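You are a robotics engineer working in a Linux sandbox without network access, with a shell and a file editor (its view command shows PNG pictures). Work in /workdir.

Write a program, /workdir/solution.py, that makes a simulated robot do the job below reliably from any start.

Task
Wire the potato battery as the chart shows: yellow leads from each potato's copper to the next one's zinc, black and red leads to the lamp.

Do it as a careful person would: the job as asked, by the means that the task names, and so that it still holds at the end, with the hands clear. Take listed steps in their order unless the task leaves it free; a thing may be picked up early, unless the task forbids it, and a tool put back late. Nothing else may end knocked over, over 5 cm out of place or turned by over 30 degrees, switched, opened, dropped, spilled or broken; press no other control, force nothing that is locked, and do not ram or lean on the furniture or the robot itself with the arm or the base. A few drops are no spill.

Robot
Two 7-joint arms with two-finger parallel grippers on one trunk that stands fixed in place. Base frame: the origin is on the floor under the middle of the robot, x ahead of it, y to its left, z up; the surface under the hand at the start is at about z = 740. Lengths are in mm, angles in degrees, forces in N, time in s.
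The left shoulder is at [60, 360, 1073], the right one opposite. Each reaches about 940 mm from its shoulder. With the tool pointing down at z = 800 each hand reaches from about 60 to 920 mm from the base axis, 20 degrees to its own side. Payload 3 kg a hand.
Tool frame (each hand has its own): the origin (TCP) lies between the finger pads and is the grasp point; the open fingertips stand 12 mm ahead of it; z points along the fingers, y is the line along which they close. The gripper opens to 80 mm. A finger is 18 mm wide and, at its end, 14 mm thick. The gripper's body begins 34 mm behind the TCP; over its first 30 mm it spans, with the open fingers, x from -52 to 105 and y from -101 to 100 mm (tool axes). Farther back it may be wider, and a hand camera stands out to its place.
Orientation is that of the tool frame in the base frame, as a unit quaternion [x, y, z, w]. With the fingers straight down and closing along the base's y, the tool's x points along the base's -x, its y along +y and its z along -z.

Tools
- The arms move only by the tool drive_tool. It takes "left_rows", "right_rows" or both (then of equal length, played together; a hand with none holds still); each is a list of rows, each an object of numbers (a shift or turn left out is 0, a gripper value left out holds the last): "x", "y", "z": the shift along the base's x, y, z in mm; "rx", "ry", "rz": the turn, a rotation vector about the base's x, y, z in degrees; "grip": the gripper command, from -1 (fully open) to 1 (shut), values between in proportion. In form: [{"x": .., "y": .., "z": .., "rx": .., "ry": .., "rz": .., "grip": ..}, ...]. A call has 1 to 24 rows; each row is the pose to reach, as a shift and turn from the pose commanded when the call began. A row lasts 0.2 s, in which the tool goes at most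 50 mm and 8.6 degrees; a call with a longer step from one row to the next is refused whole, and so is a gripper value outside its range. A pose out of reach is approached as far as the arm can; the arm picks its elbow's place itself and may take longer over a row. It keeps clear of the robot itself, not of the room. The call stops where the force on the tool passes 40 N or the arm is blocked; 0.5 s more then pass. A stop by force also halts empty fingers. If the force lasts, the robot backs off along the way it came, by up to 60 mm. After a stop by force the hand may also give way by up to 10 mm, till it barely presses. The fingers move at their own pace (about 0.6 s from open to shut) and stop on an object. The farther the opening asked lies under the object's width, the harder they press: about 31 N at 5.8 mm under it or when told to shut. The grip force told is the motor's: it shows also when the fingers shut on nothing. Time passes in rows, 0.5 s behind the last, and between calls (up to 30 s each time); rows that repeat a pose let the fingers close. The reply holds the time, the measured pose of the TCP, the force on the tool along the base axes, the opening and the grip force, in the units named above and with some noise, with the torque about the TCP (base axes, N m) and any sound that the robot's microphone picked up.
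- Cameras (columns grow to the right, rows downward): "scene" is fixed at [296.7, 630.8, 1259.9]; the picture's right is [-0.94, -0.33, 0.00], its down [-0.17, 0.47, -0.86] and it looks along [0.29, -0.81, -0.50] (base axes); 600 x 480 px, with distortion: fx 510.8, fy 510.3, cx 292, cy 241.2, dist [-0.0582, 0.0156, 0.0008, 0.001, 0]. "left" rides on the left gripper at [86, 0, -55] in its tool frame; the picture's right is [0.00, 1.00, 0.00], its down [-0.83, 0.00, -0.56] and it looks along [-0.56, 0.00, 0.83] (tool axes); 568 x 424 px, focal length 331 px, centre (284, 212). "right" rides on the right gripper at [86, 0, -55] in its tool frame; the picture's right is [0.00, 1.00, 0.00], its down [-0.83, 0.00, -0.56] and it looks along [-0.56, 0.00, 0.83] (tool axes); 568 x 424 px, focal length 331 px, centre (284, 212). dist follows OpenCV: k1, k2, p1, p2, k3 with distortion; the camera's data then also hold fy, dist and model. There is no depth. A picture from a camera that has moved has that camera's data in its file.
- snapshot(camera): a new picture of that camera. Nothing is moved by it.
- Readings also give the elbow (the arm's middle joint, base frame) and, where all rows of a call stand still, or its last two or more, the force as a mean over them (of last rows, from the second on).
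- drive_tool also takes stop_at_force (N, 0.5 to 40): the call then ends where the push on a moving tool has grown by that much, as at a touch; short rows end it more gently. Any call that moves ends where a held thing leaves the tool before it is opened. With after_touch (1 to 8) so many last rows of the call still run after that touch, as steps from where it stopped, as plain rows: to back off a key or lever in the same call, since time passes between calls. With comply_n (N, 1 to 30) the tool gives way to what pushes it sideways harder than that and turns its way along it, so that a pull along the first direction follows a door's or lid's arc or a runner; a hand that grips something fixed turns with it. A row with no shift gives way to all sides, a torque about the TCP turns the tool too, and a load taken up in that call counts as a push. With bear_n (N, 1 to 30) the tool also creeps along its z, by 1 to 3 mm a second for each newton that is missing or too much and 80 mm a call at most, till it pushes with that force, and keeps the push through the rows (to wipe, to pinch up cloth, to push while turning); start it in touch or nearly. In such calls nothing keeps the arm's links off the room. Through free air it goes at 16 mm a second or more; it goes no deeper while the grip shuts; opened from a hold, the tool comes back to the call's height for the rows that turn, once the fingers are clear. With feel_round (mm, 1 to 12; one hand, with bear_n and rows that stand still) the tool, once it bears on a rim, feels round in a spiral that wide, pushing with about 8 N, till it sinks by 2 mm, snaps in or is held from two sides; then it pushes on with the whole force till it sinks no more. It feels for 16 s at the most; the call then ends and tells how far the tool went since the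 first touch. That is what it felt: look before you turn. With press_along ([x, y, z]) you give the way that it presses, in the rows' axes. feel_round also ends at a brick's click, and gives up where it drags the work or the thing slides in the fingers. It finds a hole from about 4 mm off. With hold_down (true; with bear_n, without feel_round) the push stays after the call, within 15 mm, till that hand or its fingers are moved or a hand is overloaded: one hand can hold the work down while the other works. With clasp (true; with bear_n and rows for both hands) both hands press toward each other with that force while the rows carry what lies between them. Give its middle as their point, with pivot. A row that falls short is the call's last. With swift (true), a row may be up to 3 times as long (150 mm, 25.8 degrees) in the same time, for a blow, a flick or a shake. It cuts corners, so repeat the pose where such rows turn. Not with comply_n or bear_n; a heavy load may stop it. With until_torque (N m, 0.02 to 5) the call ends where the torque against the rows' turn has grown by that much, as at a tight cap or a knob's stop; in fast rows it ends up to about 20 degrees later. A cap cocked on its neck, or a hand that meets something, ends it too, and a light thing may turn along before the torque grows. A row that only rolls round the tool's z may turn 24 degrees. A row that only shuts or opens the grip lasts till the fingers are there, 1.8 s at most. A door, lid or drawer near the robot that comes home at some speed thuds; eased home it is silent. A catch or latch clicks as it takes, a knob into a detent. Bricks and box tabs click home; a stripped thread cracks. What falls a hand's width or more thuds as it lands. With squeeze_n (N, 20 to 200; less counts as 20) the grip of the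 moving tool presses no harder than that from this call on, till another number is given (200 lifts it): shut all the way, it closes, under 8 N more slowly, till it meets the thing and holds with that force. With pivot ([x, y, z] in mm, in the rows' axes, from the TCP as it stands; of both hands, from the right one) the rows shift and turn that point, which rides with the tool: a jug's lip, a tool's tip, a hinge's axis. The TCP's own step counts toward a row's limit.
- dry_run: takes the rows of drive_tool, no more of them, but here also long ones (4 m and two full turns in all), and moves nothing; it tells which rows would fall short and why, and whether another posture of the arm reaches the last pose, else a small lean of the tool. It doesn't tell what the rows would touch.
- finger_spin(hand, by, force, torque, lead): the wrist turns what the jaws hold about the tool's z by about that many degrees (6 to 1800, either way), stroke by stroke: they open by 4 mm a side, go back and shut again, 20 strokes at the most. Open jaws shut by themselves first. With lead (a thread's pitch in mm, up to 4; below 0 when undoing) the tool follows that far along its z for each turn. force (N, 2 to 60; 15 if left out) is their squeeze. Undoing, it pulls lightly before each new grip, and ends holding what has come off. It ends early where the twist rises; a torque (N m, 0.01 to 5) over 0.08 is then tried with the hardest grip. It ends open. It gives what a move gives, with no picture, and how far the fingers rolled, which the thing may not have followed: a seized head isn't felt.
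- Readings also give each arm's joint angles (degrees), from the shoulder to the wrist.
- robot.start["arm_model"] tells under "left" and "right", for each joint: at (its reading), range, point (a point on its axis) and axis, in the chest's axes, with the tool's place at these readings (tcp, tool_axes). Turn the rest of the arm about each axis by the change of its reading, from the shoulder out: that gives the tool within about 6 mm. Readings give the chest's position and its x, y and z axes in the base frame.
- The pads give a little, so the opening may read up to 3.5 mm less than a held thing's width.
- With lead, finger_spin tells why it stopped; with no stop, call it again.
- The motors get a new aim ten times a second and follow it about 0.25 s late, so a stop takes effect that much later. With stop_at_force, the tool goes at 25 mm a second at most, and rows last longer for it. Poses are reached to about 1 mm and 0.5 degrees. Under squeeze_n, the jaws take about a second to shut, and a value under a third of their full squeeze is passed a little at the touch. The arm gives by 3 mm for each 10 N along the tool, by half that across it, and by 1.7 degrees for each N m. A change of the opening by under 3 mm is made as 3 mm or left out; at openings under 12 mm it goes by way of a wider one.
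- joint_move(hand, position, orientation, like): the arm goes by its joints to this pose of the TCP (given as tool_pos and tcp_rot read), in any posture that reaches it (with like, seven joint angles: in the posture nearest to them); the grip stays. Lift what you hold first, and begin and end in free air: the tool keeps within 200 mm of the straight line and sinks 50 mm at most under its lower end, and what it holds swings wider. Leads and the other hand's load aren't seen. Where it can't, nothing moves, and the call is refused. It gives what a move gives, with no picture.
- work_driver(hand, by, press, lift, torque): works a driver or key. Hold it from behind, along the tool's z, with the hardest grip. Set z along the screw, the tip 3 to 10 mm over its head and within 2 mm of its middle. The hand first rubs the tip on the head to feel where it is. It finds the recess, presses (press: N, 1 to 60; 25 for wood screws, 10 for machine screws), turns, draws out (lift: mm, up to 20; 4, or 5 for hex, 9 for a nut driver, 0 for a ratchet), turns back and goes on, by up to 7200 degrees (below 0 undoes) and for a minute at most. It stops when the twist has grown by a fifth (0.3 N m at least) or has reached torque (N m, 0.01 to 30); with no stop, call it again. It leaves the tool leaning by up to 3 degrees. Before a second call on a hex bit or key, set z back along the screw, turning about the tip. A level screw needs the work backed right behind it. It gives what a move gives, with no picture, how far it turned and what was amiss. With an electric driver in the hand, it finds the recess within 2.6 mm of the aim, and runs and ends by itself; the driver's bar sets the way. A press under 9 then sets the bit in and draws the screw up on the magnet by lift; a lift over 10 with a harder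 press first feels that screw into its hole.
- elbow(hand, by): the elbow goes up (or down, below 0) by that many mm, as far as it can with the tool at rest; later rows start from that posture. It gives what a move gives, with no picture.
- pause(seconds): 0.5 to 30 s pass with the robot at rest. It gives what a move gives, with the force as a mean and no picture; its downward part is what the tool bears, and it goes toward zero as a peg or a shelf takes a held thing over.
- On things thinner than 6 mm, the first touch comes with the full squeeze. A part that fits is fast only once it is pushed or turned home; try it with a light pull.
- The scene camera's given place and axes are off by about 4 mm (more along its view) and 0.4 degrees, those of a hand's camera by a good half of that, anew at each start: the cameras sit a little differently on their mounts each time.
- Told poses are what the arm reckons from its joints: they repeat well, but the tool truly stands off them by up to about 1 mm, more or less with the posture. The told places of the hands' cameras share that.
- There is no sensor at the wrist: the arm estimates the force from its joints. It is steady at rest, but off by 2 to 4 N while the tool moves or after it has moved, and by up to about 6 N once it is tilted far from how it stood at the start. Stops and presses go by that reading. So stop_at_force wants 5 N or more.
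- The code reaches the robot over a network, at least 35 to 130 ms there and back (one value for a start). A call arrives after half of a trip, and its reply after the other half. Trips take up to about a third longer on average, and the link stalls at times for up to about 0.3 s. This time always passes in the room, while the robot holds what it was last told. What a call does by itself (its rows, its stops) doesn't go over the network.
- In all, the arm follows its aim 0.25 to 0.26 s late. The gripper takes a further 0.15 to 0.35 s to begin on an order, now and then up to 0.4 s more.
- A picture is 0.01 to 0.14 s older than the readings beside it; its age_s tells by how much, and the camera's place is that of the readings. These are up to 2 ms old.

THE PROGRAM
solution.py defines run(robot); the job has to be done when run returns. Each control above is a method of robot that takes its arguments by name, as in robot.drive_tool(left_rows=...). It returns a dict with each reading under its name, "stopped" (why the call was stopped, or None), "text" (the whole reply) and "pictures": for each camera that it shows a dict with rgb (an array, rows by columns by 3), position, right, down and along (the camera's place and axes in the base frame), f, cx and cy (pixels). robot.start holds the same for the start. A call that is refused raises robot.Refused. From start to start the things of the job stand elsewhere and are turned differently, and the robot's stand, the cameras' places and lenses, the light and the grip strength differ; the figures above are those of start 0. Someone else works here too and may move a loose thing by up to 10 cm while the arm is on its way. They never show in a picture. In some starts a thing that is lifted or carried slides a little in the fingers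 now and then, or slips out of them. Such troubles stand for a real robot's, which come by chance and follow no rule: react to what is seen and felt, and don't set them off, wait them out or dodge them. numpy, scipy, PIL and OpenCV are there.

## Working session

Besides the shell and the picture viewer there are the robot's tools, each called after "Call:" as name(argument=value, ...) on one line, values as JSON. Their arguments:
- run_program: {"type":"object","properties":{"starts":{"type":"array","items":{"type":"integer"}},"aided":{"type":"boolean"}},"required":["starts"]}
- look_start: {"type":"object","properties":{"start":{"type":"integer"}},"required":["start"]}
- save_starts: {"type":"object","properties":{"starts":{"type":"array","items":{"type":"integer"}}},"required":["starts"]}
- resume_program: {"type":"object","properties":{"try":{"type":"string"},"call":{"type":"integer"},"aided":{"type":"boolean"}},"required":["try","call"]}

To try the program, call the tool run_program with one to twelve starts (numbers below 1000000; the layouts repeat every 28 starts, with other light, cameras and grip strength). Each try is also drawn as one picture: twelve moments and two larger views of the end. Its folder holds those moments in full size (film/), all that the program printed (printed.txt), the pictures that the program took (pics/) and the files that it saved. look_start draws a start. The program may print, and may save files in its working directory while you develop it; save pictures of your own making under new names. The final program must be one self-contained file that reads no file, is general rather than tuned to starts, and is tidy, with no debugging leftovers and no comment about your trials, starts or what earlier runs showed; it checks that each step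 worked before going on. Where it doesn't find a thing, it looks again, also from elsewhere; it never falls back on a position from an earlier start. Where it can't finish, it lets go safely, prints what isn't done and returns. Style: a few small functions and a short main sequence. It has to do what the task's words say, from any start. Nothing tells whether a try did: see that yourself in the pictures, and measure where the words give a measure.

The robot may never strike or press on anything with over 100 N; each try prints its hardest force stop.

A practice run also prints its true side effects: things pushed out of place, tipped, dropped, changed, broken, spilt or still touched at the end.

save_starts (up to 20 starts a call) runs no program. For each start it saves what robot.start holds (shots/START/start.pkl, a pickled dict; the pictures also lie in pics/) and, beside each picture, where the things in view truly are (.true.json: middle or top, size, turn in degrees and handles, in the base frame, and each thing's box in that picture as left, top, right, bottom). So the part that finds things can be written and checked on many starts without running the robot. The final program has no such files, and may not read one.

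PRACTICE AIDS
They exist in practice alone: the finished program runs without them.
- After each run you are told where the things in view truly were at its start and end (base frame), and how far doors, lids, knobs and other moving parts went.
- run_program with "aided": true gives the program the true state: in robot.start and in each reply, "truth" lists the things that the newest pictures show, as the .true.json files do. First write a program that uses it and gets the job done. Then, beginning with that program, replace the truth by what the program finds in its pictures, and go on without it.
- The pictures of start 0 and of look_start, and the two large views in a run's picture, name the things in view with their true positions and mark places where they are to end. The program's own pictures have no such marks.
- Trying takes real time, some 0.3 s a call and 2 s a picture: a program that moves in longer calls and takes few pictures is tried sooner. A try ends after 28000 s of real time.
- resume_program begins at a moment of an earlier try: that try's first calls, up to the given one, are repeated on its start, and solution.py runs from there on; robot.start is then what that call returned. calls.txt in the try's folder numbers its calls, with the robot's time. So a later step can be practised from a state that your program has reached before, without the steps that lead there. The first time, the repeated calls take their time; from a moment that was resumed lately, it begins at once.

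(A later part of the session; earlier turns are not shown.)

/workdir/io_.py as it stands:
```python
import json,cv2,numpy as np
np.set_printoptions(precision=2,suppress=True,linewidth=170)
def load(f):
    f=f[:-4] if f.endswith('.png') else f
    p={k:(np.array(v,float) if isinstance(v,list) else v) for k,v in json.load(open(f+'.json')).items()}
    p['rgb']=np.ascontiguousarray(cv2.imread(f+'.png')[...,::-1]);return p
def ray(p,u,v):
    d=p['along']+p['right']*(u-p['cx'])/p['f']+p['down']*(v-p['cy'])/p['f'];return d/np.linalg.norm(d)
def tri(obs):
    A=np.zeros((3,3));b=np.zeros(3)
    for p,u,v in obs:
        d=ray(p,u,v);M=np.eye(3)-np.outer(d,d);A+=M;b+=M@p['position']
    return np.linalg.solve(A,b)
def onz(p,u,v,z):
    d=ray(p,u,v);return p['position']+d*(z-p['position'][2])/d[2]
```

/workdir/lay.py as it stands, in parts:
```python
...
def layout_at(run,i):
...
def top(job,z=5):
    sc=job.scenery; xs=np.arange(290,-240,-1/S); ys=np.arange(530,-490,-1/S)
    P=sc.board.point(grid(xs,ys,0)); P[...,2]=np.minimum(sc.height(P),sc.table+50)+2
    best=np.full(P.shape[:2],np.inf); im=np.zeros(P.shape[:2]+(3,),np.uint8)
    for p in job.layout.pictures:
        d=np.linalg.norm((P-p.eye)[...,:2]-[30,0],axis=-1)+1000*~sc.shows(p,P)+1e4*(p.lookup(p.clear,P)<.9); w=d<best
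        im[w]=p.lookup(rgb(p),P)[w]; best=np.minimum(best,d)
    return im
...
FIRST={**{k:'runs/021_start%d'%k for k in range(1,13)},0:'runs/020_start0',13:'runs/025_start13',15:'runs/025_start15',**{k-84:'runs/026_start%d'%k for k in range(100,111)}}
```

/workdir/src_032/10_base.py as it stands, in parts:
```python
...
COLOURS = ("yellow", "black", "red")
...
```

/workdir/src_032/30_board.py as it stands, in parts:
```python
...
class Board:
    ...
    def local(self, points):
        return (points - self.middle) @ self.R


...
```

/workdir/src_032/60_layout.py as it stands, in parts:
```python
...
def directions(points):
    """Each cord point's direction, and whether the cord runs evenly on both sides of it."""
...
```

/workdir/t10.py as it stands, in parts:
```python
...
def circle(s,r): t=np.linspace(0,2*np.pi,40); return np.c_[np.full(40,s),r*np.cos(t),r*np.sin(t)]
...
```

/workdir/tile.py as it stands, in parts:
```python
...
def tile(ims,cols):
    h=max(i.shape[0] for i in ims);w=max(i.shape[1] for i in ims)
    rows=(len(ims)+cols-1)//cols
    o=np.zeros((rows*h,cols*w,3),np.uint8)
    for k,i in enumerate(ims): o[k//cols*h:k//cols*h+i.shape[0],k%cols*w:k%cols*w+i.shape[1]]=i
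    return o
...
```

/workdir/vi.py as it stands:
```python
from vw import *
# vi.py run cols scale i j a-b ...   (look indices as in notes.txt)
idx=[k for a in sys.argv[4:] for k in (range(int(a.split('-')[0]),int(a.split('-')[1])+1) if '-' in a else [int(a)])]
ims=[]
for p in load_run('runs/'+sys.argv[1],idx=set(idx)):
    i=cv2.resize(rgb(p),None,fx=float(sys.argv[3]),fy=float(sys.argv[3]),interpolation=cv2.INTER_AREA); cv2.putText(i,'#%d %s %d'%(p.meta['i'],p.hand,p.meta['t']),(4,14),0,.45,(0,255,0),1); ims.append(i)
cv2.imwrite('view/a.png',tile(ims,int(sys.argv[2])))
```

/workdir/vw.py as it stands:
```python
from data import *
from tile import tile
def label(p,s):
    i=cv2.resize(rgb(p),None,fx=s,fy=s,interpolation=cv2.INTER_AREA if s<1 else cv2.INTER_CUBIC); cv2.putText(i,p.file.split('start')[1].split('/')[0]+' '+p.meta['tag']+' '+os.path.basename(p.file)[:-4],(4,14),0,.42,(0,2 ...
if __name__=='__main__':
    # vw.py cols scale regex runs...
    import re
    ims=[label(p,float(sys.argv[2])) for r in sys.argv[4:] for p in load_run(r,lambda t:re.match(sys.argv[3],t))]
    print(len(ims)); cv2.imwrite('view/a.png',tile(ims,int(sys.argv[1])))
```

Call:
resume_program(try="032_start132", call=1488, aided=true)

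```text
start 132: the program ran to its end; ended at 1964 s after 10 calls; force stops 0; side effects: pb lead red01 b is still touched; pb lead yellow21 is still touched; picture: runs/033_start132/film.png
truly, at the start (base frame, mm): black lead middle [363.0, -62.0, 745.0]; black lamp plug middle [365.0, -84.0, 746.0], turned -17.0 degrees; zinc nail plug middle [324.0, -52.0, 746.0], turned 165.0 degrees; red lead middle [583.0, 110.0, 767.0]; red lamp plug middle [647.0, 46.0, 746.0], turned -28.0 degrees; copper strip plug middle [507.0, 65.0, 775.0], turned -94.0 degrees; yellow lead middle [384.0, 35.0, 758.0]; copper strip plug middle [333.0, 21.0, 746.0], turned 167.0 degrees; zinc nail plug middle [402.0, 16.0, 746.0], turned -95.0 degrees; yellow lead middle [405.0, -442.0, 765.0]; copper strip plug middle [312.0, -462.0, 746.0], turned 172.0 degrees; zinc nail plug middle [529.0, -396.0, 746.0], turned 85.0 degrees; yellow lead middle [352.0, -285.0, 751.0]; copper strip plug middle [325.0, -199.0, 746.0], turned -144.0 degrees; zinc nail plug middle [351.0, -296.0, 748.0], turned 38.0 degrees; yellow lead middle [697.0, -481.0, 755.0]
truly, at the end (base frame, mm): black lead middle [455.0, -114.0, 820.0]; black lamp plug middle [460.0, -35.0, 799.0], turned -139.0 degrees; zinc nail plug middle [460.0, -104.0, 795.0], turned -136.0 degrees; red lead middle [581.0, -108.0, 800.0]; red lamp plug middle [550.0, -35.0, 799.0], turned -146.0 degrees; copper strip plug middle [550.0, -104.0, 807.0], turned 87.0 degrees; yellow lead middle [473.0, -314.0, 809.0]; copper strip plug middle [460.0, -340.0, 795.0], turned -87.0 degrees; zinc nail plug middle [550.0, -340.0, 795.0], turned -50.0 degrees; yellow lead middle [442.0, -229.0, 800.0]; copper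 strip plug middle [460.0, -242.0, 795.0], turned -90.0 degrees; zinc nail plug middle [460.0, -300.0, 795.0], turned -151.0 degrees; yellow lead middle [550.0, -134.0, 811.0]; copper strip plug middle [550.0, -201.0, 797.0], turned -89.0 degrees; zinc nail plug middle [550.0, -144.0, 795.0], turned 49.0 degrees; yellow lead middle [535.0, -238.0, 799.0]
start [551.3, -104.8, 825.4] [-2.1, 3.1, 10.9] [-0.28, 0.1, -0.02] true [ 550. -104.  810.] yaw 98.0 tilt 1.0
roll 3 [551.2, -105.1, 826.1] [-2.1, 2.1, 10.5] [-0.34, 0.02, -0.09] true [ 550. -105.  810.] yaw 101.0 tilt 0.0
roll -3 [550.9, -104.6, 825.0] [-2.4, 0.8, 10.9] [-0.2, 0.13, -0.12] true [ 550. -104.  809.] yaw 95.0 tilt 1.0
roll 6 [551.3, -105.0, 825.0] [-1.5, 0.5, 8.4] [-0.23, -0.11, -0.21] true [ 550. -104.  810.] yaw 96.0 tilt 1.0
roll -6 [551.2, -104.7, 822.1] [-4.2, 0.1, 6.0] [-0.09, -0.35, 0.16] true [ 550. -104.  807.] yaw 87.0 tilt 1.0
```

```bash
cd /workdir; awk '$2>=885 && $2<=888.5' runs/032_start130/calls.txt | tr '\n' ';'; echo;  awk '$2>=1332 && $2<=1336.5' runs/032_start124/calls.txt | tr '\n' ';'
```

```text
656 885.2 s drive_tool;657 886.7 s drive_tool;658 887.7 s drive_tool;
971 1332.0 s drive_tool;972 1333.5 s drive_tool;973 1334.5 s drive_tool;974 1335.5 s drive_tool;975 1336.5 s drive_tool;
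```

```bash
cd /workdir
for s in 117 130; do echo "== $s"; awk '$3=="hold"{h=$9" "$10" "$11; h=$0; sub(/.*\[/,"",h); sub(/\].*/,"",h)} $3=="push"{p=$4" "$5" "$6" "$7" "$8} $3=="SEATED"{printf "%s hold %s push %s | ", $4,h,p}' runs/032_start$s/notes.txt; echo; grep stands runs/032_start$s/notes.txt | tail -14 | awk '{printf "%s %s; ", $4, $NF}'; echo; done
```

```text
== 117
1Cu hold -0.04 -0.31 10.1 push True 808.7 [-0.8 -0.6 15.3] | 2Zn hold 0.88 -0.07 8.6 push True 809.2 [-2 -2.5 11.7] | 3Zn hold -0.99 -0.02 9.8 push True 809.9 [-0.6 1.3 17] | 2Cu hold 0.36 0.13 10.5 push True 810.8 [-0.2 0 12.3] | 4Zn hold -0.23 -0.08 9 push True 809.6 [-0.6 -0.6 10.8] | 3Cu hold -0.7 -0.25 8.6 push True 808.2 [-0.4 -0.3 15.8] | 4Cu hold -0.86 -0.19 8.8 push True 809.6 [-0.9 -0.6 11.7] | 5Zn hold -0.3 -0.3 8.5 push True 809 [-1.5 -1 17.4] | 5Cu hold -0.35 -0.18 8 push True 808.6 [-1.7 -1.3 22] | 6Zn hold 0.02 -0.24 10.3 push True 810.4 [0.4 -0.1 14.9] | 1Zn hold -0.52 -0.14 8.6 push True 808.6 [-2.5 -1.2 14.4] | black hold -0.38 0.17 9.1 push True 812.8 [-2.9 -3.2 18.2] | red hold -0.6 0.45 9.2 push True 812.2 [-1.8 0.9 15.9] | 6Cu hold -1.27 0.32 10.2 push True 810.2 [-1.7 1.8 20.8] | 
1Cu 0; 2Zn -1; 2Cu 0; 3Zn 1; 3Cu -1; 4Zn -1; 4Cu 1; 5Zn 1; 5Cu 1; 6Zn 0; 1Zn 1; black 0; 6Cu 3; red 1; 
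== 130
2Zn hold 0.48 0.21 8.5 push True 809.9 [-1.9 -0.5 12.8] | 1Cu hold 1.6 0.32 9 push True 808.6 [-1.3 0.2 14.4] | 2Cu hold -0.98 0.23 11.7 push True 811.1 [-0.8 -0.3 8.3] | 3Zn hold 2.8 0.23 9.4 push True 811.7 [0.4 -0.5 15] | 4Zn hold 1.08 0.09 10.2 push True 809.9 [-2.5 -0.3 11.4] | 3Cu hold 0.08 0.3 8.2 push True 808.2 [-2.1 -0.6 13.2] | 5Zn hold 0.45 0.08 10.6 push True 811 [0 -0.4 8.1] | 4Cu hold -0.06 0.24 8.4 push True 808.5 [-1 -0.5 18.6] | 5Cu hold 0.49 0.15 8.7 push True 808.9 [-0.9 -0.6 11.2] | 6Zn hold -0.32 0.09 7.9 push True 808.9 [-2.9 -2.2 21.4] | black hold -0.35 0.33 8.8 push True 813.1 [-1.7 -0.3 12.4] | 1Zn hold -0.66 0.3 9.2 push True 810 [-0.7 1.4 13] | red hold -0.69 0.04 8.6 push True 812.9 [-1.2 -0.1 17.2] | 6Cu hold -0.86 0.27 10.7 push True 811.5 [-0.7 0.7 16.6] | 
1Cu -1; 2Zn -1; 2Cu -1; 3Zn -1; 3Cu -1; 4Zn -1; 4Cu 0; 5Zn -1; 5Cu 0; 6Zn 1; 1Zn 0; black 0; 6Cu 1; red 0; 
```

```bash
cd /workdir && awk '$1>=2108 && $1<=2500 && $3!="stands" && $3!="drift" && $3!="plain"' runs/032_start132/notes.txt | cut -c1-190; python vi.py 032_start132 3 1.0 501 525 549 573 550 574
```

```text
2108 #477 SETBACK the plug did not enter its hole
2176 #500 free [-117 189 -41] 1.07 red -198.2
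2176 #500 GRASP red left ['right', 'left'] None [-108 164 -28] 299.6 o21
2200 #501 STOP stopped in row 9 (left hand): the force on the tool changed by as much [-1.2 0.6 3.9] [0.6 0.3 0.3]
2200 #501 down [-0.68 -0.06  6.81] left t 2200.3 stopped in row 9 (left hand): the force  [393.2, -57.6, 776.2] F [-1.2, 0.6, 3.9] w 21.6 []
2200 #501 SETBACK the hand met something above the lead
2250 #524 free [-117 189 -41] 1.09 red -254.6
2250 #524 GRASP red left ['right', 'left'] None [-107 164 -27] 377.6 o21
2274 #525 STOP stopped in row 9 (left hand): the force on the tool changed by as much [-1.7 -0.1 3.9] [-0.1 0.3 0.3]
2274 #525 down [-0.13 -0.28  7.71] left t 2274.3 stopped in row 9 (left hand): the force  [396.7, -57.3, 778.4] F [-1.7, -0.1, 3.9] w 21.6 []
2274 #525 SETBACK the hand met something above the lead
2322 #548 free [-117 189 -41] 1.08 red -254.4
2322 #548 GRASP red left ['right', 'left'] None [-94 162 -12] 170.3 o13
2347 #549 closed 0.3 [0.1 0.7 3.1]
2356 #549 SETBACK the free plug has to be laid down afresh
2405 #572 free [-73 138 -13] 1.04 red -181.6
2405 #572 GRASP red left ['right', 'left'] None [-83 96 9] 175.2 o13
2430 #573 closed 0 [0.3 -0.4 2.1]
2438 #573 SETBACK the free plug has to be laid down afresh
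2488 #596 free
2488 #596 SETBACK a lead's free plug was not seen
```

View /workdir/view/a.png

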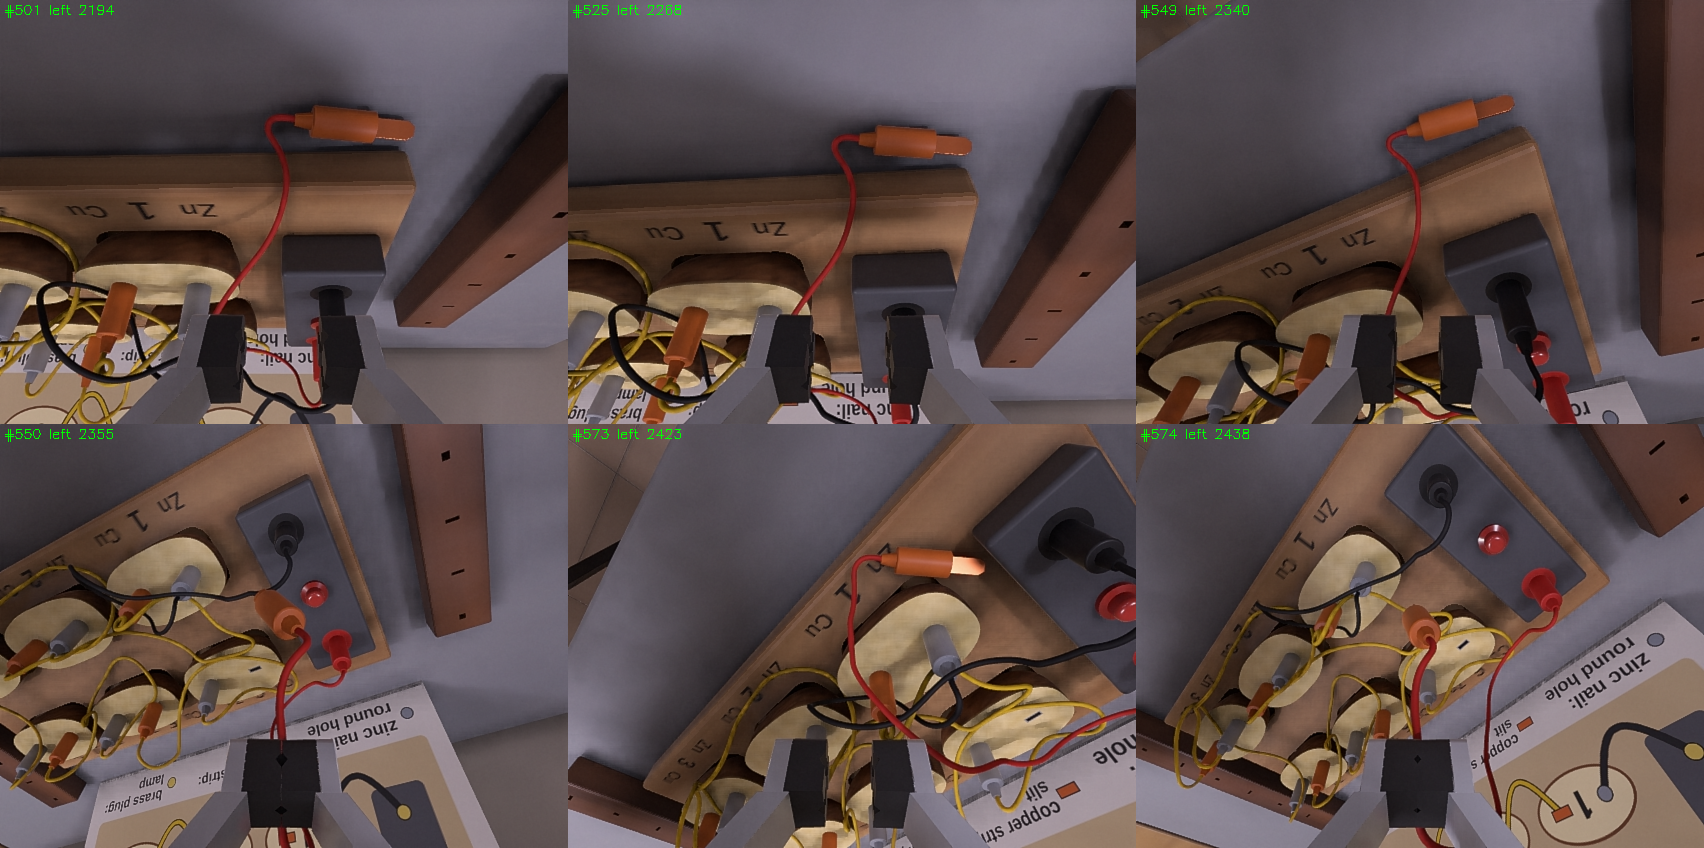

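```bash
cd /workdir && python sm.py 032 117 124 128 129 131 118 126 | cut -c1-260; grep -h ' down ' runs/0[23]*/notes.txt | cut -c1-170 | sed 's/stopped in row/row/; s/: the force *//' | awk '{$1="";print}' | tail -14
```

```text
032_start117 
 94#53 yR [128 -105 -26] [#63 SOUND heard: thud, thud] 1Cu 2Zn 
 373#108 yL [103 225 -30] [STOP stopped in row 1 (left hand): the force on the tool passed i] [#109 fingers met something] 
 455#132 yL [125 245 -43] 3Zn 2Cu 
 737#190 yR [-180 5 -17] 4Zn 3Cu 
 1001#245 yR [183 -233 -41] [#258 plug has slid too far in fin] 
 1170#281 yL cop[-80 438 -41] 4Cu 5Zn 
 1472#350 yR [-41 -174 -27] 5Cu 6Zn 
 1730#408 bL [122 179 -32] [#421 plug has slid too far in fin] 
 1895#444 bR bla[-91 -363 -41] 1Zn black 
 2163#494 rL [-103 163 -25] [#506 no plug was seen hanging cle] 
 2366#529 rL [-101 178 -19] [STOP stopped in row 8 (left hand): the force on the tool changed ] [#530 hand met something above lea] 
 2440#553 rL [-122 132 -41] red 6Cu [#611 END 14]
032_start118 
 94#53 yR [134 -201 8] 1Cu 2Zn 
 363#108 yR cop[-144 -136 -41] 3Zn 2Cu 
 632#166 yR [-189 -233 -43] 3Cu 4Zn 
 907#224 yR [-143 5 -23] 5Zn 4Cu 
 1178#282 yL [179 307 -44] [#298 reach] 
 1354#321 yR cop[-41 -290 -41] 6Zn 5Cu 
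 1617#379 bL bla[-158 272 -41] 1Zn black 
 1881#429 rR [-137 207 -44] red(1m) 6Cu [#490 END 14]
032_start124 
 100#53 yR [121 -134 -10] 2Zn 1Cu 
 380#114 yL [127 -40 -9] [#127 plug has slid too far in fin] 
 557#150 yL [131 270 -20] 3Zn 2Cu 
 838#208 yR cop[-85 -417 -41] 4Zn 3Cu 
 1118#266 yL [-123 -173 -23] 5Zn 4Cu(5m) 
 1464#336 yR cop[-100 -284 -41] [STOP stopped in row 4 (right hand): the force on the tool changed] [#337 hand met something above lea] 
 1540#360 yR [-70 -276 -28] 5Cu 6Zn 
 1815#418 bL [153 347 -44] 1Zn black 
 2076#468 rL [60 356 -44] red 6Cu [#526 END 14]
032_start126 
 88#53 yL [89 185 -14] 1Cu 2Zn 
 354#111 yL zin[-102 -218 -9] 2Cu 3Zn 
 646#175 yR [41 -205 -19] 4Zn ns 3Cu 
 916#233 yR [109 -225 -19] 4Cu 5Zn 
 1176#291 yL [-176 -64 -16] 6Zn 5Cu 
 1465#355 bR bla[-172 311 -41] [#355 reach] 
 1540#378 bR [-205 303 -44] ns 1Zn black 
 1812#429 rL [164 305 -43] 6Cu red [#484 END 14]
032_start128 
 96#53 yR [129 -207 -16] [#72 no plug was seen hanging cle] 
 297#95 yR cop[-80 -397 -41] 2Zn 1Cu 
 577#154 yR cop[-40 -407 -41] [STOP stopped in row 4 (right hand): the force on the tool changed] [#155 hand met something above lea] 
 650#178 yL [-125 -45 -21] [#190 no plug was seen hanging cle] 
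 809#213 yL [26 415 -41] 3Zn 2Cu 
 1079#268 yR [-23 -435 -41] 4Zn 3Cu 
 1345#326 yR [7 342 -46] [#332 another lead hangs on this o] [#334 SOUND heard: thud] 
 1479#355 yR [-22 -405 -46] 4Cu(4m) 5Zn 
 1820#440 yL zin[-143 -54 -41] 5Cu 6Zn 
 2080#495 bL [-145 172 -36] 1Zn black 
 2346#550 rR cop[56 103 9] red 6Cu [#610 END 14]
032_start129 
 100#53 yR [102 -98 -21] 2Zn 1Cu 
 369#108 yR [-35 -202 -16] 2Cu 3Zn 
 636#163 yR [182 -221 -35] 4Zn 3Cu 
 913#221 yR [-82 -339 -17] [#233 no plug was seen hanging cle] 
 1099#256 yR [-114 138 -43] 5Zn 4Cu(1m) 
 1392#321 yR [45 -388 -42] [#333 no plug was seen hanging cle] 
 1539#356 yR [34 -361 -41] [#368 no plug was seen hanging cle] 
 1704#391 yR [188 -304 -46] [#403 no plug was seen hanging cle] 
 1910#426 yR [169 -303 -46] [#438 no plug was seen hanging cle] 
 2115#461 yR [117 -416 -41] 5Cu 6Zn 
 2394#523 bL bla[-144 178 -41] 1Zn black 
 2648#573 rL [-203 90 -44] 6Cu red [#631 END 14]
032_start131 
 95#53 yL cop[128 42 -41] 2Zn ns 1Cu 
 390#111 yR [91 -190 -14] 3Zn 2Cu 
 652#169 yL [-96 -36 -15] [STOP stopped in row 5 (left hand): the force on the tool changed ] [#172 lead got caught or slipped a] 
 751#195 yR [35 -162 -23] 3Cu 4Zn 
 1019#253 yL [-172 -121 -20] 5Zn 4Cu(1m) 
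 1291#317 yL [-93 273 -13] 6Zn 5Cu 
 1542#372 bL [-140 144 -42] [#384 no plug was seen hanging cle] 
 1749#407 bL bla[-164 201 -41] 1Zn black 
 1996#457 rL [-121 139 -46] 6Cu red [#515 END 14]
 #123 down [ 0.06 -1.84 13.25] right t 437.5 row 4 (right hand)[789.1, -352.3, 765.7] F [0.8, 0.7, 2.9] w 12.7 []
 #612 down [ 0.45 2.07 15.72] left t 2562.5 row 4 (left hand)[652.9, 291.0, 767.6] F [0.7, -1.7, -0.5] w 12.9 []
 #819 down [ 1.55 -0.18 15.05] left t 3106 row 4 (left hand)[492.5, -54.8, 820.6] F [1.7, -0.2, 3.4] w 30.8 []
 #170 down [-0.42 0.12 6.18] right t 636.9 row 9 (right hand)[354.7, -125.9, 780.4] F [-0.2, 0.5, 0.5] w 12.5 []
 #508 down [ 0.29 -0.61 11.78] left t 1958.9 row 4 (left hand)[383.8, 252.4, 764.0] F [0.2, -2.4, -2.7] w 12.5 []
 #530 down [ 0.28 -0.49 6.96] left t 2392.6 row 8 (left hand)[453.7, 53.3, 782.6] F [3.0, -1.2, 0.9] w 13.4 []
 #337 down [ 0.36 0.65 14.44] right t 1487.6 row 4 (right hand)[355.6, -355.2, 767.2] F [1.1, 1.3, 1.6] w 30.9 []
 #155 down [ 0.92 0.51 10.67] right t 605.7 row 4 (right hand)[415.9, -579.4, 764.1] F [0.2, -0.9, 3.3] w 20.7 []
 #501 down [-0.68 -0.06 6.81] left t 2200.3 row 9 (left hand)[393.2, -57.6, 776.2] F [-1.2, 0.6, 3.9] w 21.6 []
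 #525 down [-0.13 -0.28 7.71] left t 2274.3 row 9 (left hand)[396.7, -57.3, 778.4] F [-1.7, -0.1, 3.9] w 21.6 []
 #549 SETBACK the free plug has to be laid down afresh
 #573 SETBACK the free plug has to be laid down afresh
```

```bash
cd /workdir && grep -E ' hang ' runs/032_start129/notes.txt | awk '$1>1380 && $1<2100' | cut -c1-170; awk '$1>=1040 && $1<=1095' runs/032_start117/notes.txt | cut -c1-150;  awk '$1>=1770 && $1<=1820' runs/032_start117/notes.txt | cut -c1-150; awk '$1>=420 && $1<=480' runs/032_start124/notes.txt | cut -c1-150; python vi.py 032_start129 4 0.75 324 325 328 331 359 360 363 366 394 395 429 430
```

```text
1445 #327 hang zinc 0.93 [-5 5 -168] 40 copper 0.85 [6 -6 -164] 12 zinc 0.74 [-4 -3 -161] 36 [21, 20, 0]
1453 #330 hang zinc 0.91 [-6 8 -175] 21 copper 0.87 [5 -4 -165] 13 zinc 0.68 [-12 111 -113] 61 [65, 12, 0]
1460 #333 hang zinc 0.86 [-5 6 -168] 37 copper 0.78 [5 -5 -164] 15 [37, 10, 0]
1594 #362 hang zinc 0.8 [-11 23 -22] 36 [11, 0, 0]
1600 #365 hang zinc 0.74 [-14 27 -30] 45 zinc 0.74 [-32 59 -14] 59 [25, 0, 0]
1607 #368 hang [0, 10, 0]
1764 #397 hang [0, 0, 0]
1790 #400 hang [0, 0, 0]
1816 #403 hang [0, 0, 0]
1968 #432 hang [0, 0, 0]
1994 #435 hang [0, 0, 0]
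2019 #438 hang [0, 0, 0]
1060 #251 hang zinc 0.97 [2 -16 -228] 11 [27, 12, 0]
1066 #254 near zinc 0.87 0.61 [-0.19 -0.2 -0.96] [0 0 0] 
1093 #258 behind 0.83 0.56 [-10.4 -0.4 7.5] -0.69 
1093 #258 SETBACK the plug has slid too far in the fingers
1788 #414 hang zinc 0.85 [1 18 -301] 21 [0, 61, 0]
1793 #417 near zinc 0.87 0.6 [-0.24 -0.23 -0.94] [0 0 0] 
1818 #421 behind 0.93 0.62 [-12 -0.49 5.3] -0.67 
1818 #421 SETBACK the plug has slid too far in the fingers
 445 #120 hang zinc 0.81 [-2 14 -284] 15 [48, 0, 0]
 450 #123 near zinc 0.79 0.53 [-0.09 -0.13 -0.99] [0 0 0] 
 479 #127 behind 0.89 0.62 [-10.5 -0.49 6.7] -0.68 
 479 #127 SETBACK the plug has slid too far in the fingers
```

View /workdir/view/a.png

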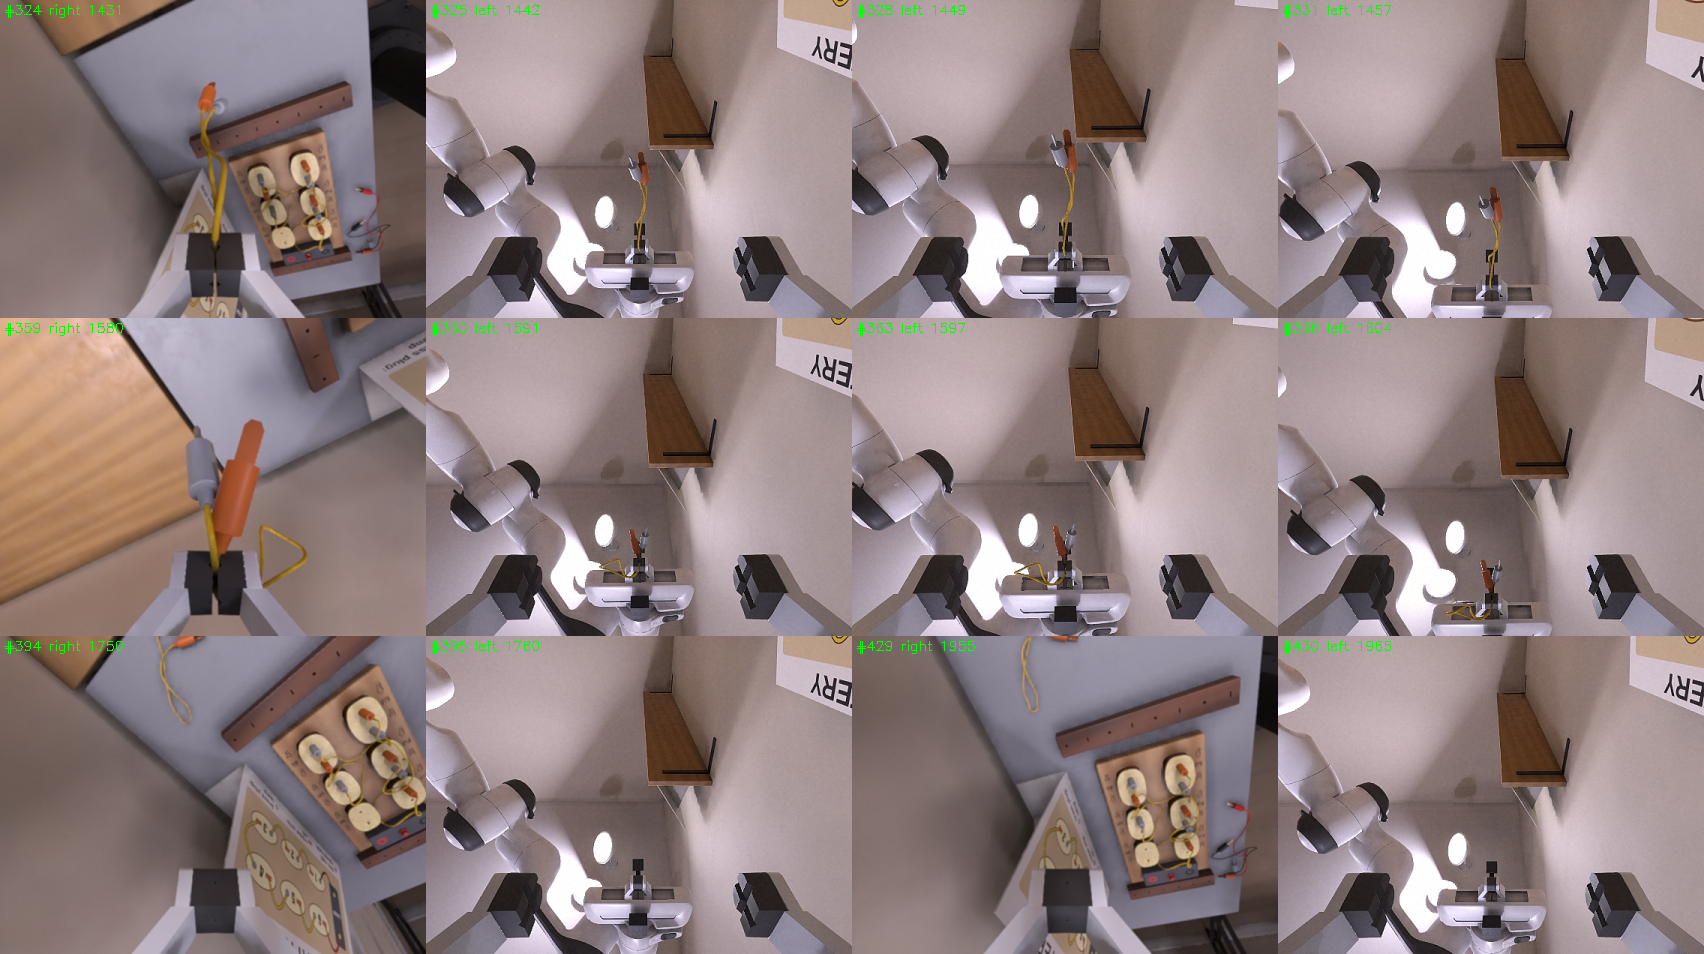

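```bash
cd /workdir && cat lay.py; cat t41.py; cat data.py | head -50; ls /tmp/lay_* | wc -l
```

```text
from vw import *
def job_at(run,t):
    sc=load_state(run); job=Job(None,sc)
    try:
        f=open(run+'/jobs.pkl','rb')
        while True:
            u,d=pickle.load(f)
            if u<=t+.5: job.__dict__.update(d)
    except (EOFError,FileNotFoundError): return job
def surveys(run):
    log=read_log(run); out=[]; cur=[]
    for i,m in enumerate(log):
        if m['tag'].startswith('survey'):
            cur.append(i)
            if len(cur)==21: out.append(cur); cur=[]
        else: cur=[]
    return out
def layout_at(run,i):
    idx=[s for s in surveys(run) if s[0]<=i][-1]
    pics=load_run(run,idx=set(idx)); job=job_at(run,pics[0].meta['t'])
    f='/tmp/lay_%s_%d.pkl'%(run.split('/')[-1],idx[0])
    if os.path.exists(f) and not os.environ.get('FRESH'):
        L=Layout.__new__(Layout); L.pictures,L.scenery=pics,job.scenery; L.cords,pl=pickle.load(open(f,'rb')); L.plugs=[]
        for d in pl: p=Plug.__new__(Plug); p.__dict__.update(d); L.plugs.append(p)
    else:
        L=Layout(pics,job.scenery); pickle.dump((L.cords,[p.__dict__ for p in L.plugs]),open(f,'wb'))
    job.layout=L
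    return job
S=1.5
def top(job,z=5):
    sc=job.scenery; xs=np.arange(290,-240,-1/S); ys=np.arange(530,-490,-1/S)
    P=sc.board.point(grid(xs,ys,0)); P[...,2]=np.minimum(sc.height(P),sc.table+50)+2
    best=np.full(P.shape[:2],np.inf); im=np.zeros(P.shape[:2]+(3,),np.uint8)
    for p in job.layout.pictures:
        d=np.linalg.norm((P-p.eye)[...,:2]-[30,0],axis=-1)+1000*~sc.shows(p,P)+1e4*(p.lookup(p.clear,P)<.9); w=d<best
        im[w]=p.lookup(rgb(p),P)[w]; best=np.minimum(best,d)
    return im
def px(job,p):
    l=job.scenery.board.local(p); return int((530-l[1])*S),int((290-l[0])*S)
def draw(job,grasps=(),marks=()):
    im=top(job)
    for c,col in (('yellow',(0,255,255)),('black',(255,0,0)),('red',(255,0,255))):
        for p in job.layout.cords[c]: cv2.circle(im,px(job,p),1,col,-1)
    for p in marks: cv2.circle(im,px(job,p),2,(0,0,255),-1)
    for p in job.layout.plugs:
        cv2.arrowedLine(im,px(job,p.at(-13)),px(job,p.at(31)),(255,255,255),1); cv2.putText(im,p.kind[0]+'/'+str(p.colour)[0],px(job,p.middle),0,.45,(255,255,255),1)
    for k,g in enumerate(grasps):
        cv2.line(im,px(job,g.position-g.R[:,1]*g.opening/2),px(job,g.position+g.R[:,1]*g.opening/2),(0,255,0),1); cv2.putText(im,'%d'%g.cost,px(job,g.target+[8,-6,0]),0,.4,(0,200,0),1)
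    return im
def distinct(gs,n=12):
    out=[]
    for g in gs:
        if all(np.linalg.norm(g.target-o.target)>25 for o in out): out.append(g)
    return out[:n]
def options(run,i,colour='yellow'):
    job=layout_at(run,i); job.unwired=layout_at(run,40).layout.cords['yellow']
    if colour!='red': job.layout.find_zinc(colour,job.scenery.is_hemmed_in)
    F=job.finder(); return job,F.ranked([*F.plug_grasps(colour),*F.cord_grasps(colour,job.unwired)],colour,job.failures)
if __name__=='__main__':
    job,gs=options('runs/'+sys.argv[1],int(sys.argv[2]),*sys.argv[3:])
    for g in distinct(gs): print(job.scenery.board.local(g.target).round(),g.plug and g.plug.kind,round(g.cost),round(g.opening))
    cv2.imwrite('view/a.png',draw(job,distinct(gs)))
FIRST={**{k:'runs/021_start%d'%k for k in range(1,13)},0:'runs/020_start0',13:'runs/025_start13',15:'runs/025_start15',**{k-84:'runs/026_start%d'%k for k in range(100,111)}}
from lay import *
import multiprocessing as mp
def one(k):
    t=time.time(); job,gs=options(FIRST[k],40); gs=distinct(gs,30)
    im=draw(job,gs[:14]); cv2.circle(im,px(job,gs[0].target),22,(0,0,255),3)
    cv2.putText(im,str(k),(170,60),0,2,(0,255,0),3); cv2.imwrite('/tmp/f%d.png'%k,im)
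    return '%d %.0fs '%(k,time.time()-t)+' '.join('%s%s:%d/%d'%(job.scenery.board.local(g.target).round()[:2].astype(int),(g.plug and g.plug.kind[0]) or '',g.cost,g.opening) for g in gs[:3])
ks=[int(a) for a in sys.argv[1:]] or sorted(FIRST)
with mp.Pool(2) as p: print('\n'.join(p.map(one,ks,1)))
cv2.imwrite('view/a.png',tile([cv2.resize(cv2.imread('/tmp/f%d.png'%k)[:,150:],None,fx=.65,fy=.65,interpolation=cv2.INTER_AREA) for k in ks],2))
from devlib import *
from io_ import load
import os
def load_survey(run):
    f=run+'/cal.pkl'
    pics=[Picture(load(f),'left' if 'left' in f else 'right',80,np.zeros(6),USUAL_TINT) for f in sorted(glob.glob(run+'/pics/*.png')) if '000_' not in f and 'scene' not in f]
    if not os.path.exists(f):
        b,c=calibrate(pics,rough_board(pics[:2])); pickle.dump((b.middle,rotvec(b.R)[2],c),open(f,'wb'))
    m,y,c=pickle.load(open(f,'rb')); b=Board(m,y)
    for p in pics: p.correct(c[p.hand])
    for h in HANDS:
        t=tint_of([p for p in pics if p.hand==h],b)
        for p in pics:
            if p.hand==h: p.balance(t)
    return b,pics
def rgb(p): return np.ascontiguousarray(p.rgb[...,::-1])
RUNS=sorted(glob.glob('/workdir/runs/01[01]_start*'),key=lambda r:int(r.split('start')[1]))
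def read_log(run):
    f=open(run+'/looks.pkl','rb'); log=[]
    try:
        while True: log.append(pickle.load(f))
    except (EOFError,pickle.UnpicklingError): pass
    return log[0] if isinstance(log[0],list) else log
def load_run(run,tag=None,idx=None):
    """pictures of a recorded run, each with .meta"""
    log=read_log(run); files=sorted([f for f in glob.glob(run+'/pics/*.png') if not os.path.basename(f).startswith('000_')],key=lambda f:int(os.path.basename(f).split('_')[0]))[-len(log):]
    out=[]; cal=pickle.load(open(run+'/state.pkl','rb')) if os.path.exists(run+'/state.pkl') else None
    for i,(f,m) in enumerate(zip(files,log)):
        m['i']=i
        if idx is not None and i not in idx: continue
        if tag is None or (tag(m['tag']) if callable(tag) else m['tag']==tag):
            p=Picture(load(f),m['hand'],m['poses'][m['hand']],m['width'],cal[0][m['hand']] if cal else m['corr'],cal[1][m['hand']] if cal else m['tint']); p.meta=m; p.file=f; out.append(p)
    return out
30
```

```bash
cd /workdir && cat > t50.py <<'E'
from lay import *
import multiprocessing as mp
def one(k):
    job=layout_at(FIRST[k],40); im=top(job)
    for c,col in (('yellow',(0,200,255)),):
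        pass
    im=im[int((290+70)*S):,int((530-400)*S):int((530+400)*S)].copy()
    cv2.putText(im,str(k),(10,40),0,1.3,(0,255,0),3); return im
ks=sorted(FIRST)
with mp.Pool(2) as p: ims=p.map(one,ks,1)
cv2.imwrite('view/a.png',tile([cv2.resize(i,None,fx=.53,fy=.53,interpolation=cv2.INTER_AREA) for i in ims],3))
E
time python t50.py
```

```text
real	1m31.114s
user	2m43.604s
sys	0m14.772s
```

View /workdir/view/a.png

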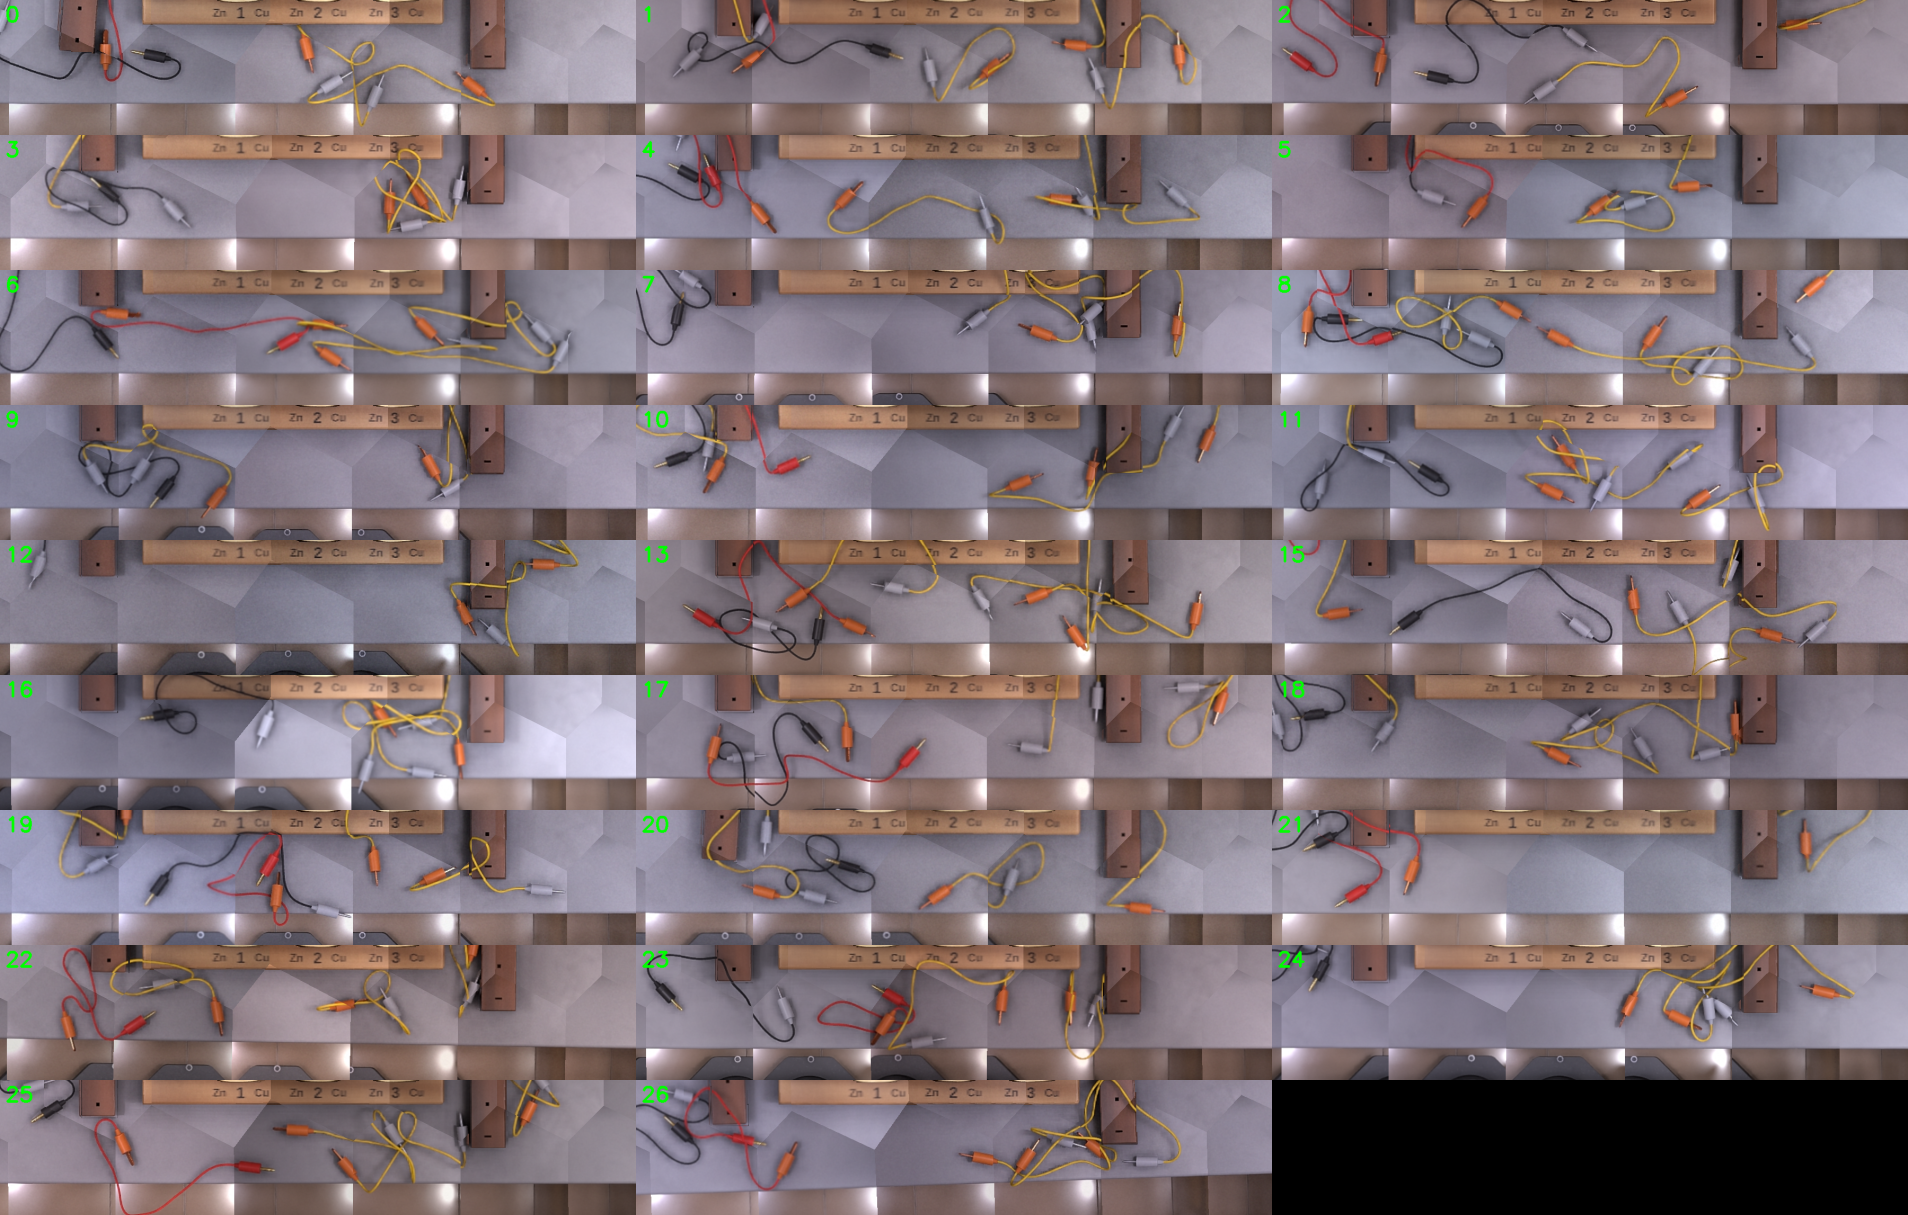

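```bash
cd /workdir && cat > t51.py <<'E'
from lay import *
import multiprocessing as mp
def strands(points):
    along, even = directions(points)
    i, j = cKDTree(points).query_pairs(26, output_type="ndarray").T
    gap = points[j] - points[i]; d=np.linalg.norm(gap,axis=1)
    off = np.maximum(np.linalg.norm(np.cross(gap, along[i]),axis=1), np.linalg.norm(np.cross(gap, along[j]),axis=1))
    keep = even[i] & even[j] & (off < 1.5 + 0.25*d) & (np.abs((along[i]*along[j]).sum(1))>0.8)
    n=len(points); from scipy import sparse
    lab=csgraph.connected_components(sparse.coo_matrix((keep[keep],(i[keep],j[keep])),(n,n)),directed=False)[1]
    lab[np.bincount(lab)[lab]<4]=-1
    return lab
def one(k):
    job=layout_at(FIRST[k] if isinstance(k,int) else k[0],40 if isinstance(k,int) else k[1]); im=top(job)
    Z2=2.2; im=cv2.resize(im,None,fx=Z2,fy=Z2)//2+40
    pts=np.concatenate([job.layout.cords[c] for c in COLOURS]); lab=strands(pts)
    rng=np.random.default_rng(1); cols=rng.integers(0,256,(lab.max()+2,3))
    P=lambda p:tuple(int(v) for v in np.array([530-job.scenery.board.local(p)[1],290-job.scenery.board.local(p)[0]])*S*Z2)
    for p,l in zip(pts,lab): cv2.circle(im,P(p),4 if l>=0 else 1,tuple(int(v) for v in cols[l]) if l>=0 else (255,255,255),-1)
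    for p in pts[::5]: cv2.putText(im,'%d'%(p[2]-job.scenery.table),P(p+[0,-2,0]),0,.4,(255,255,255),1)
    return im[int((290+90)*S*Z2):,int((530-60)*S*Z2):int((530+260)*S*Z2)]
ks=[0,8,13,18,25,26,3,16]
with mp.Pool(2) as p: ims=p.map(one,ks,1)
cv2.imwrite('view/a.png',tile([cv2.resize(i,None,fx=.9,fy=.9,interpolation=cv2.INTER_AREA) for i in ims],2))
E
time python t51.py
```

```text
real	0m28.866s
user	0m51.499s
sys	0m4.501s
```

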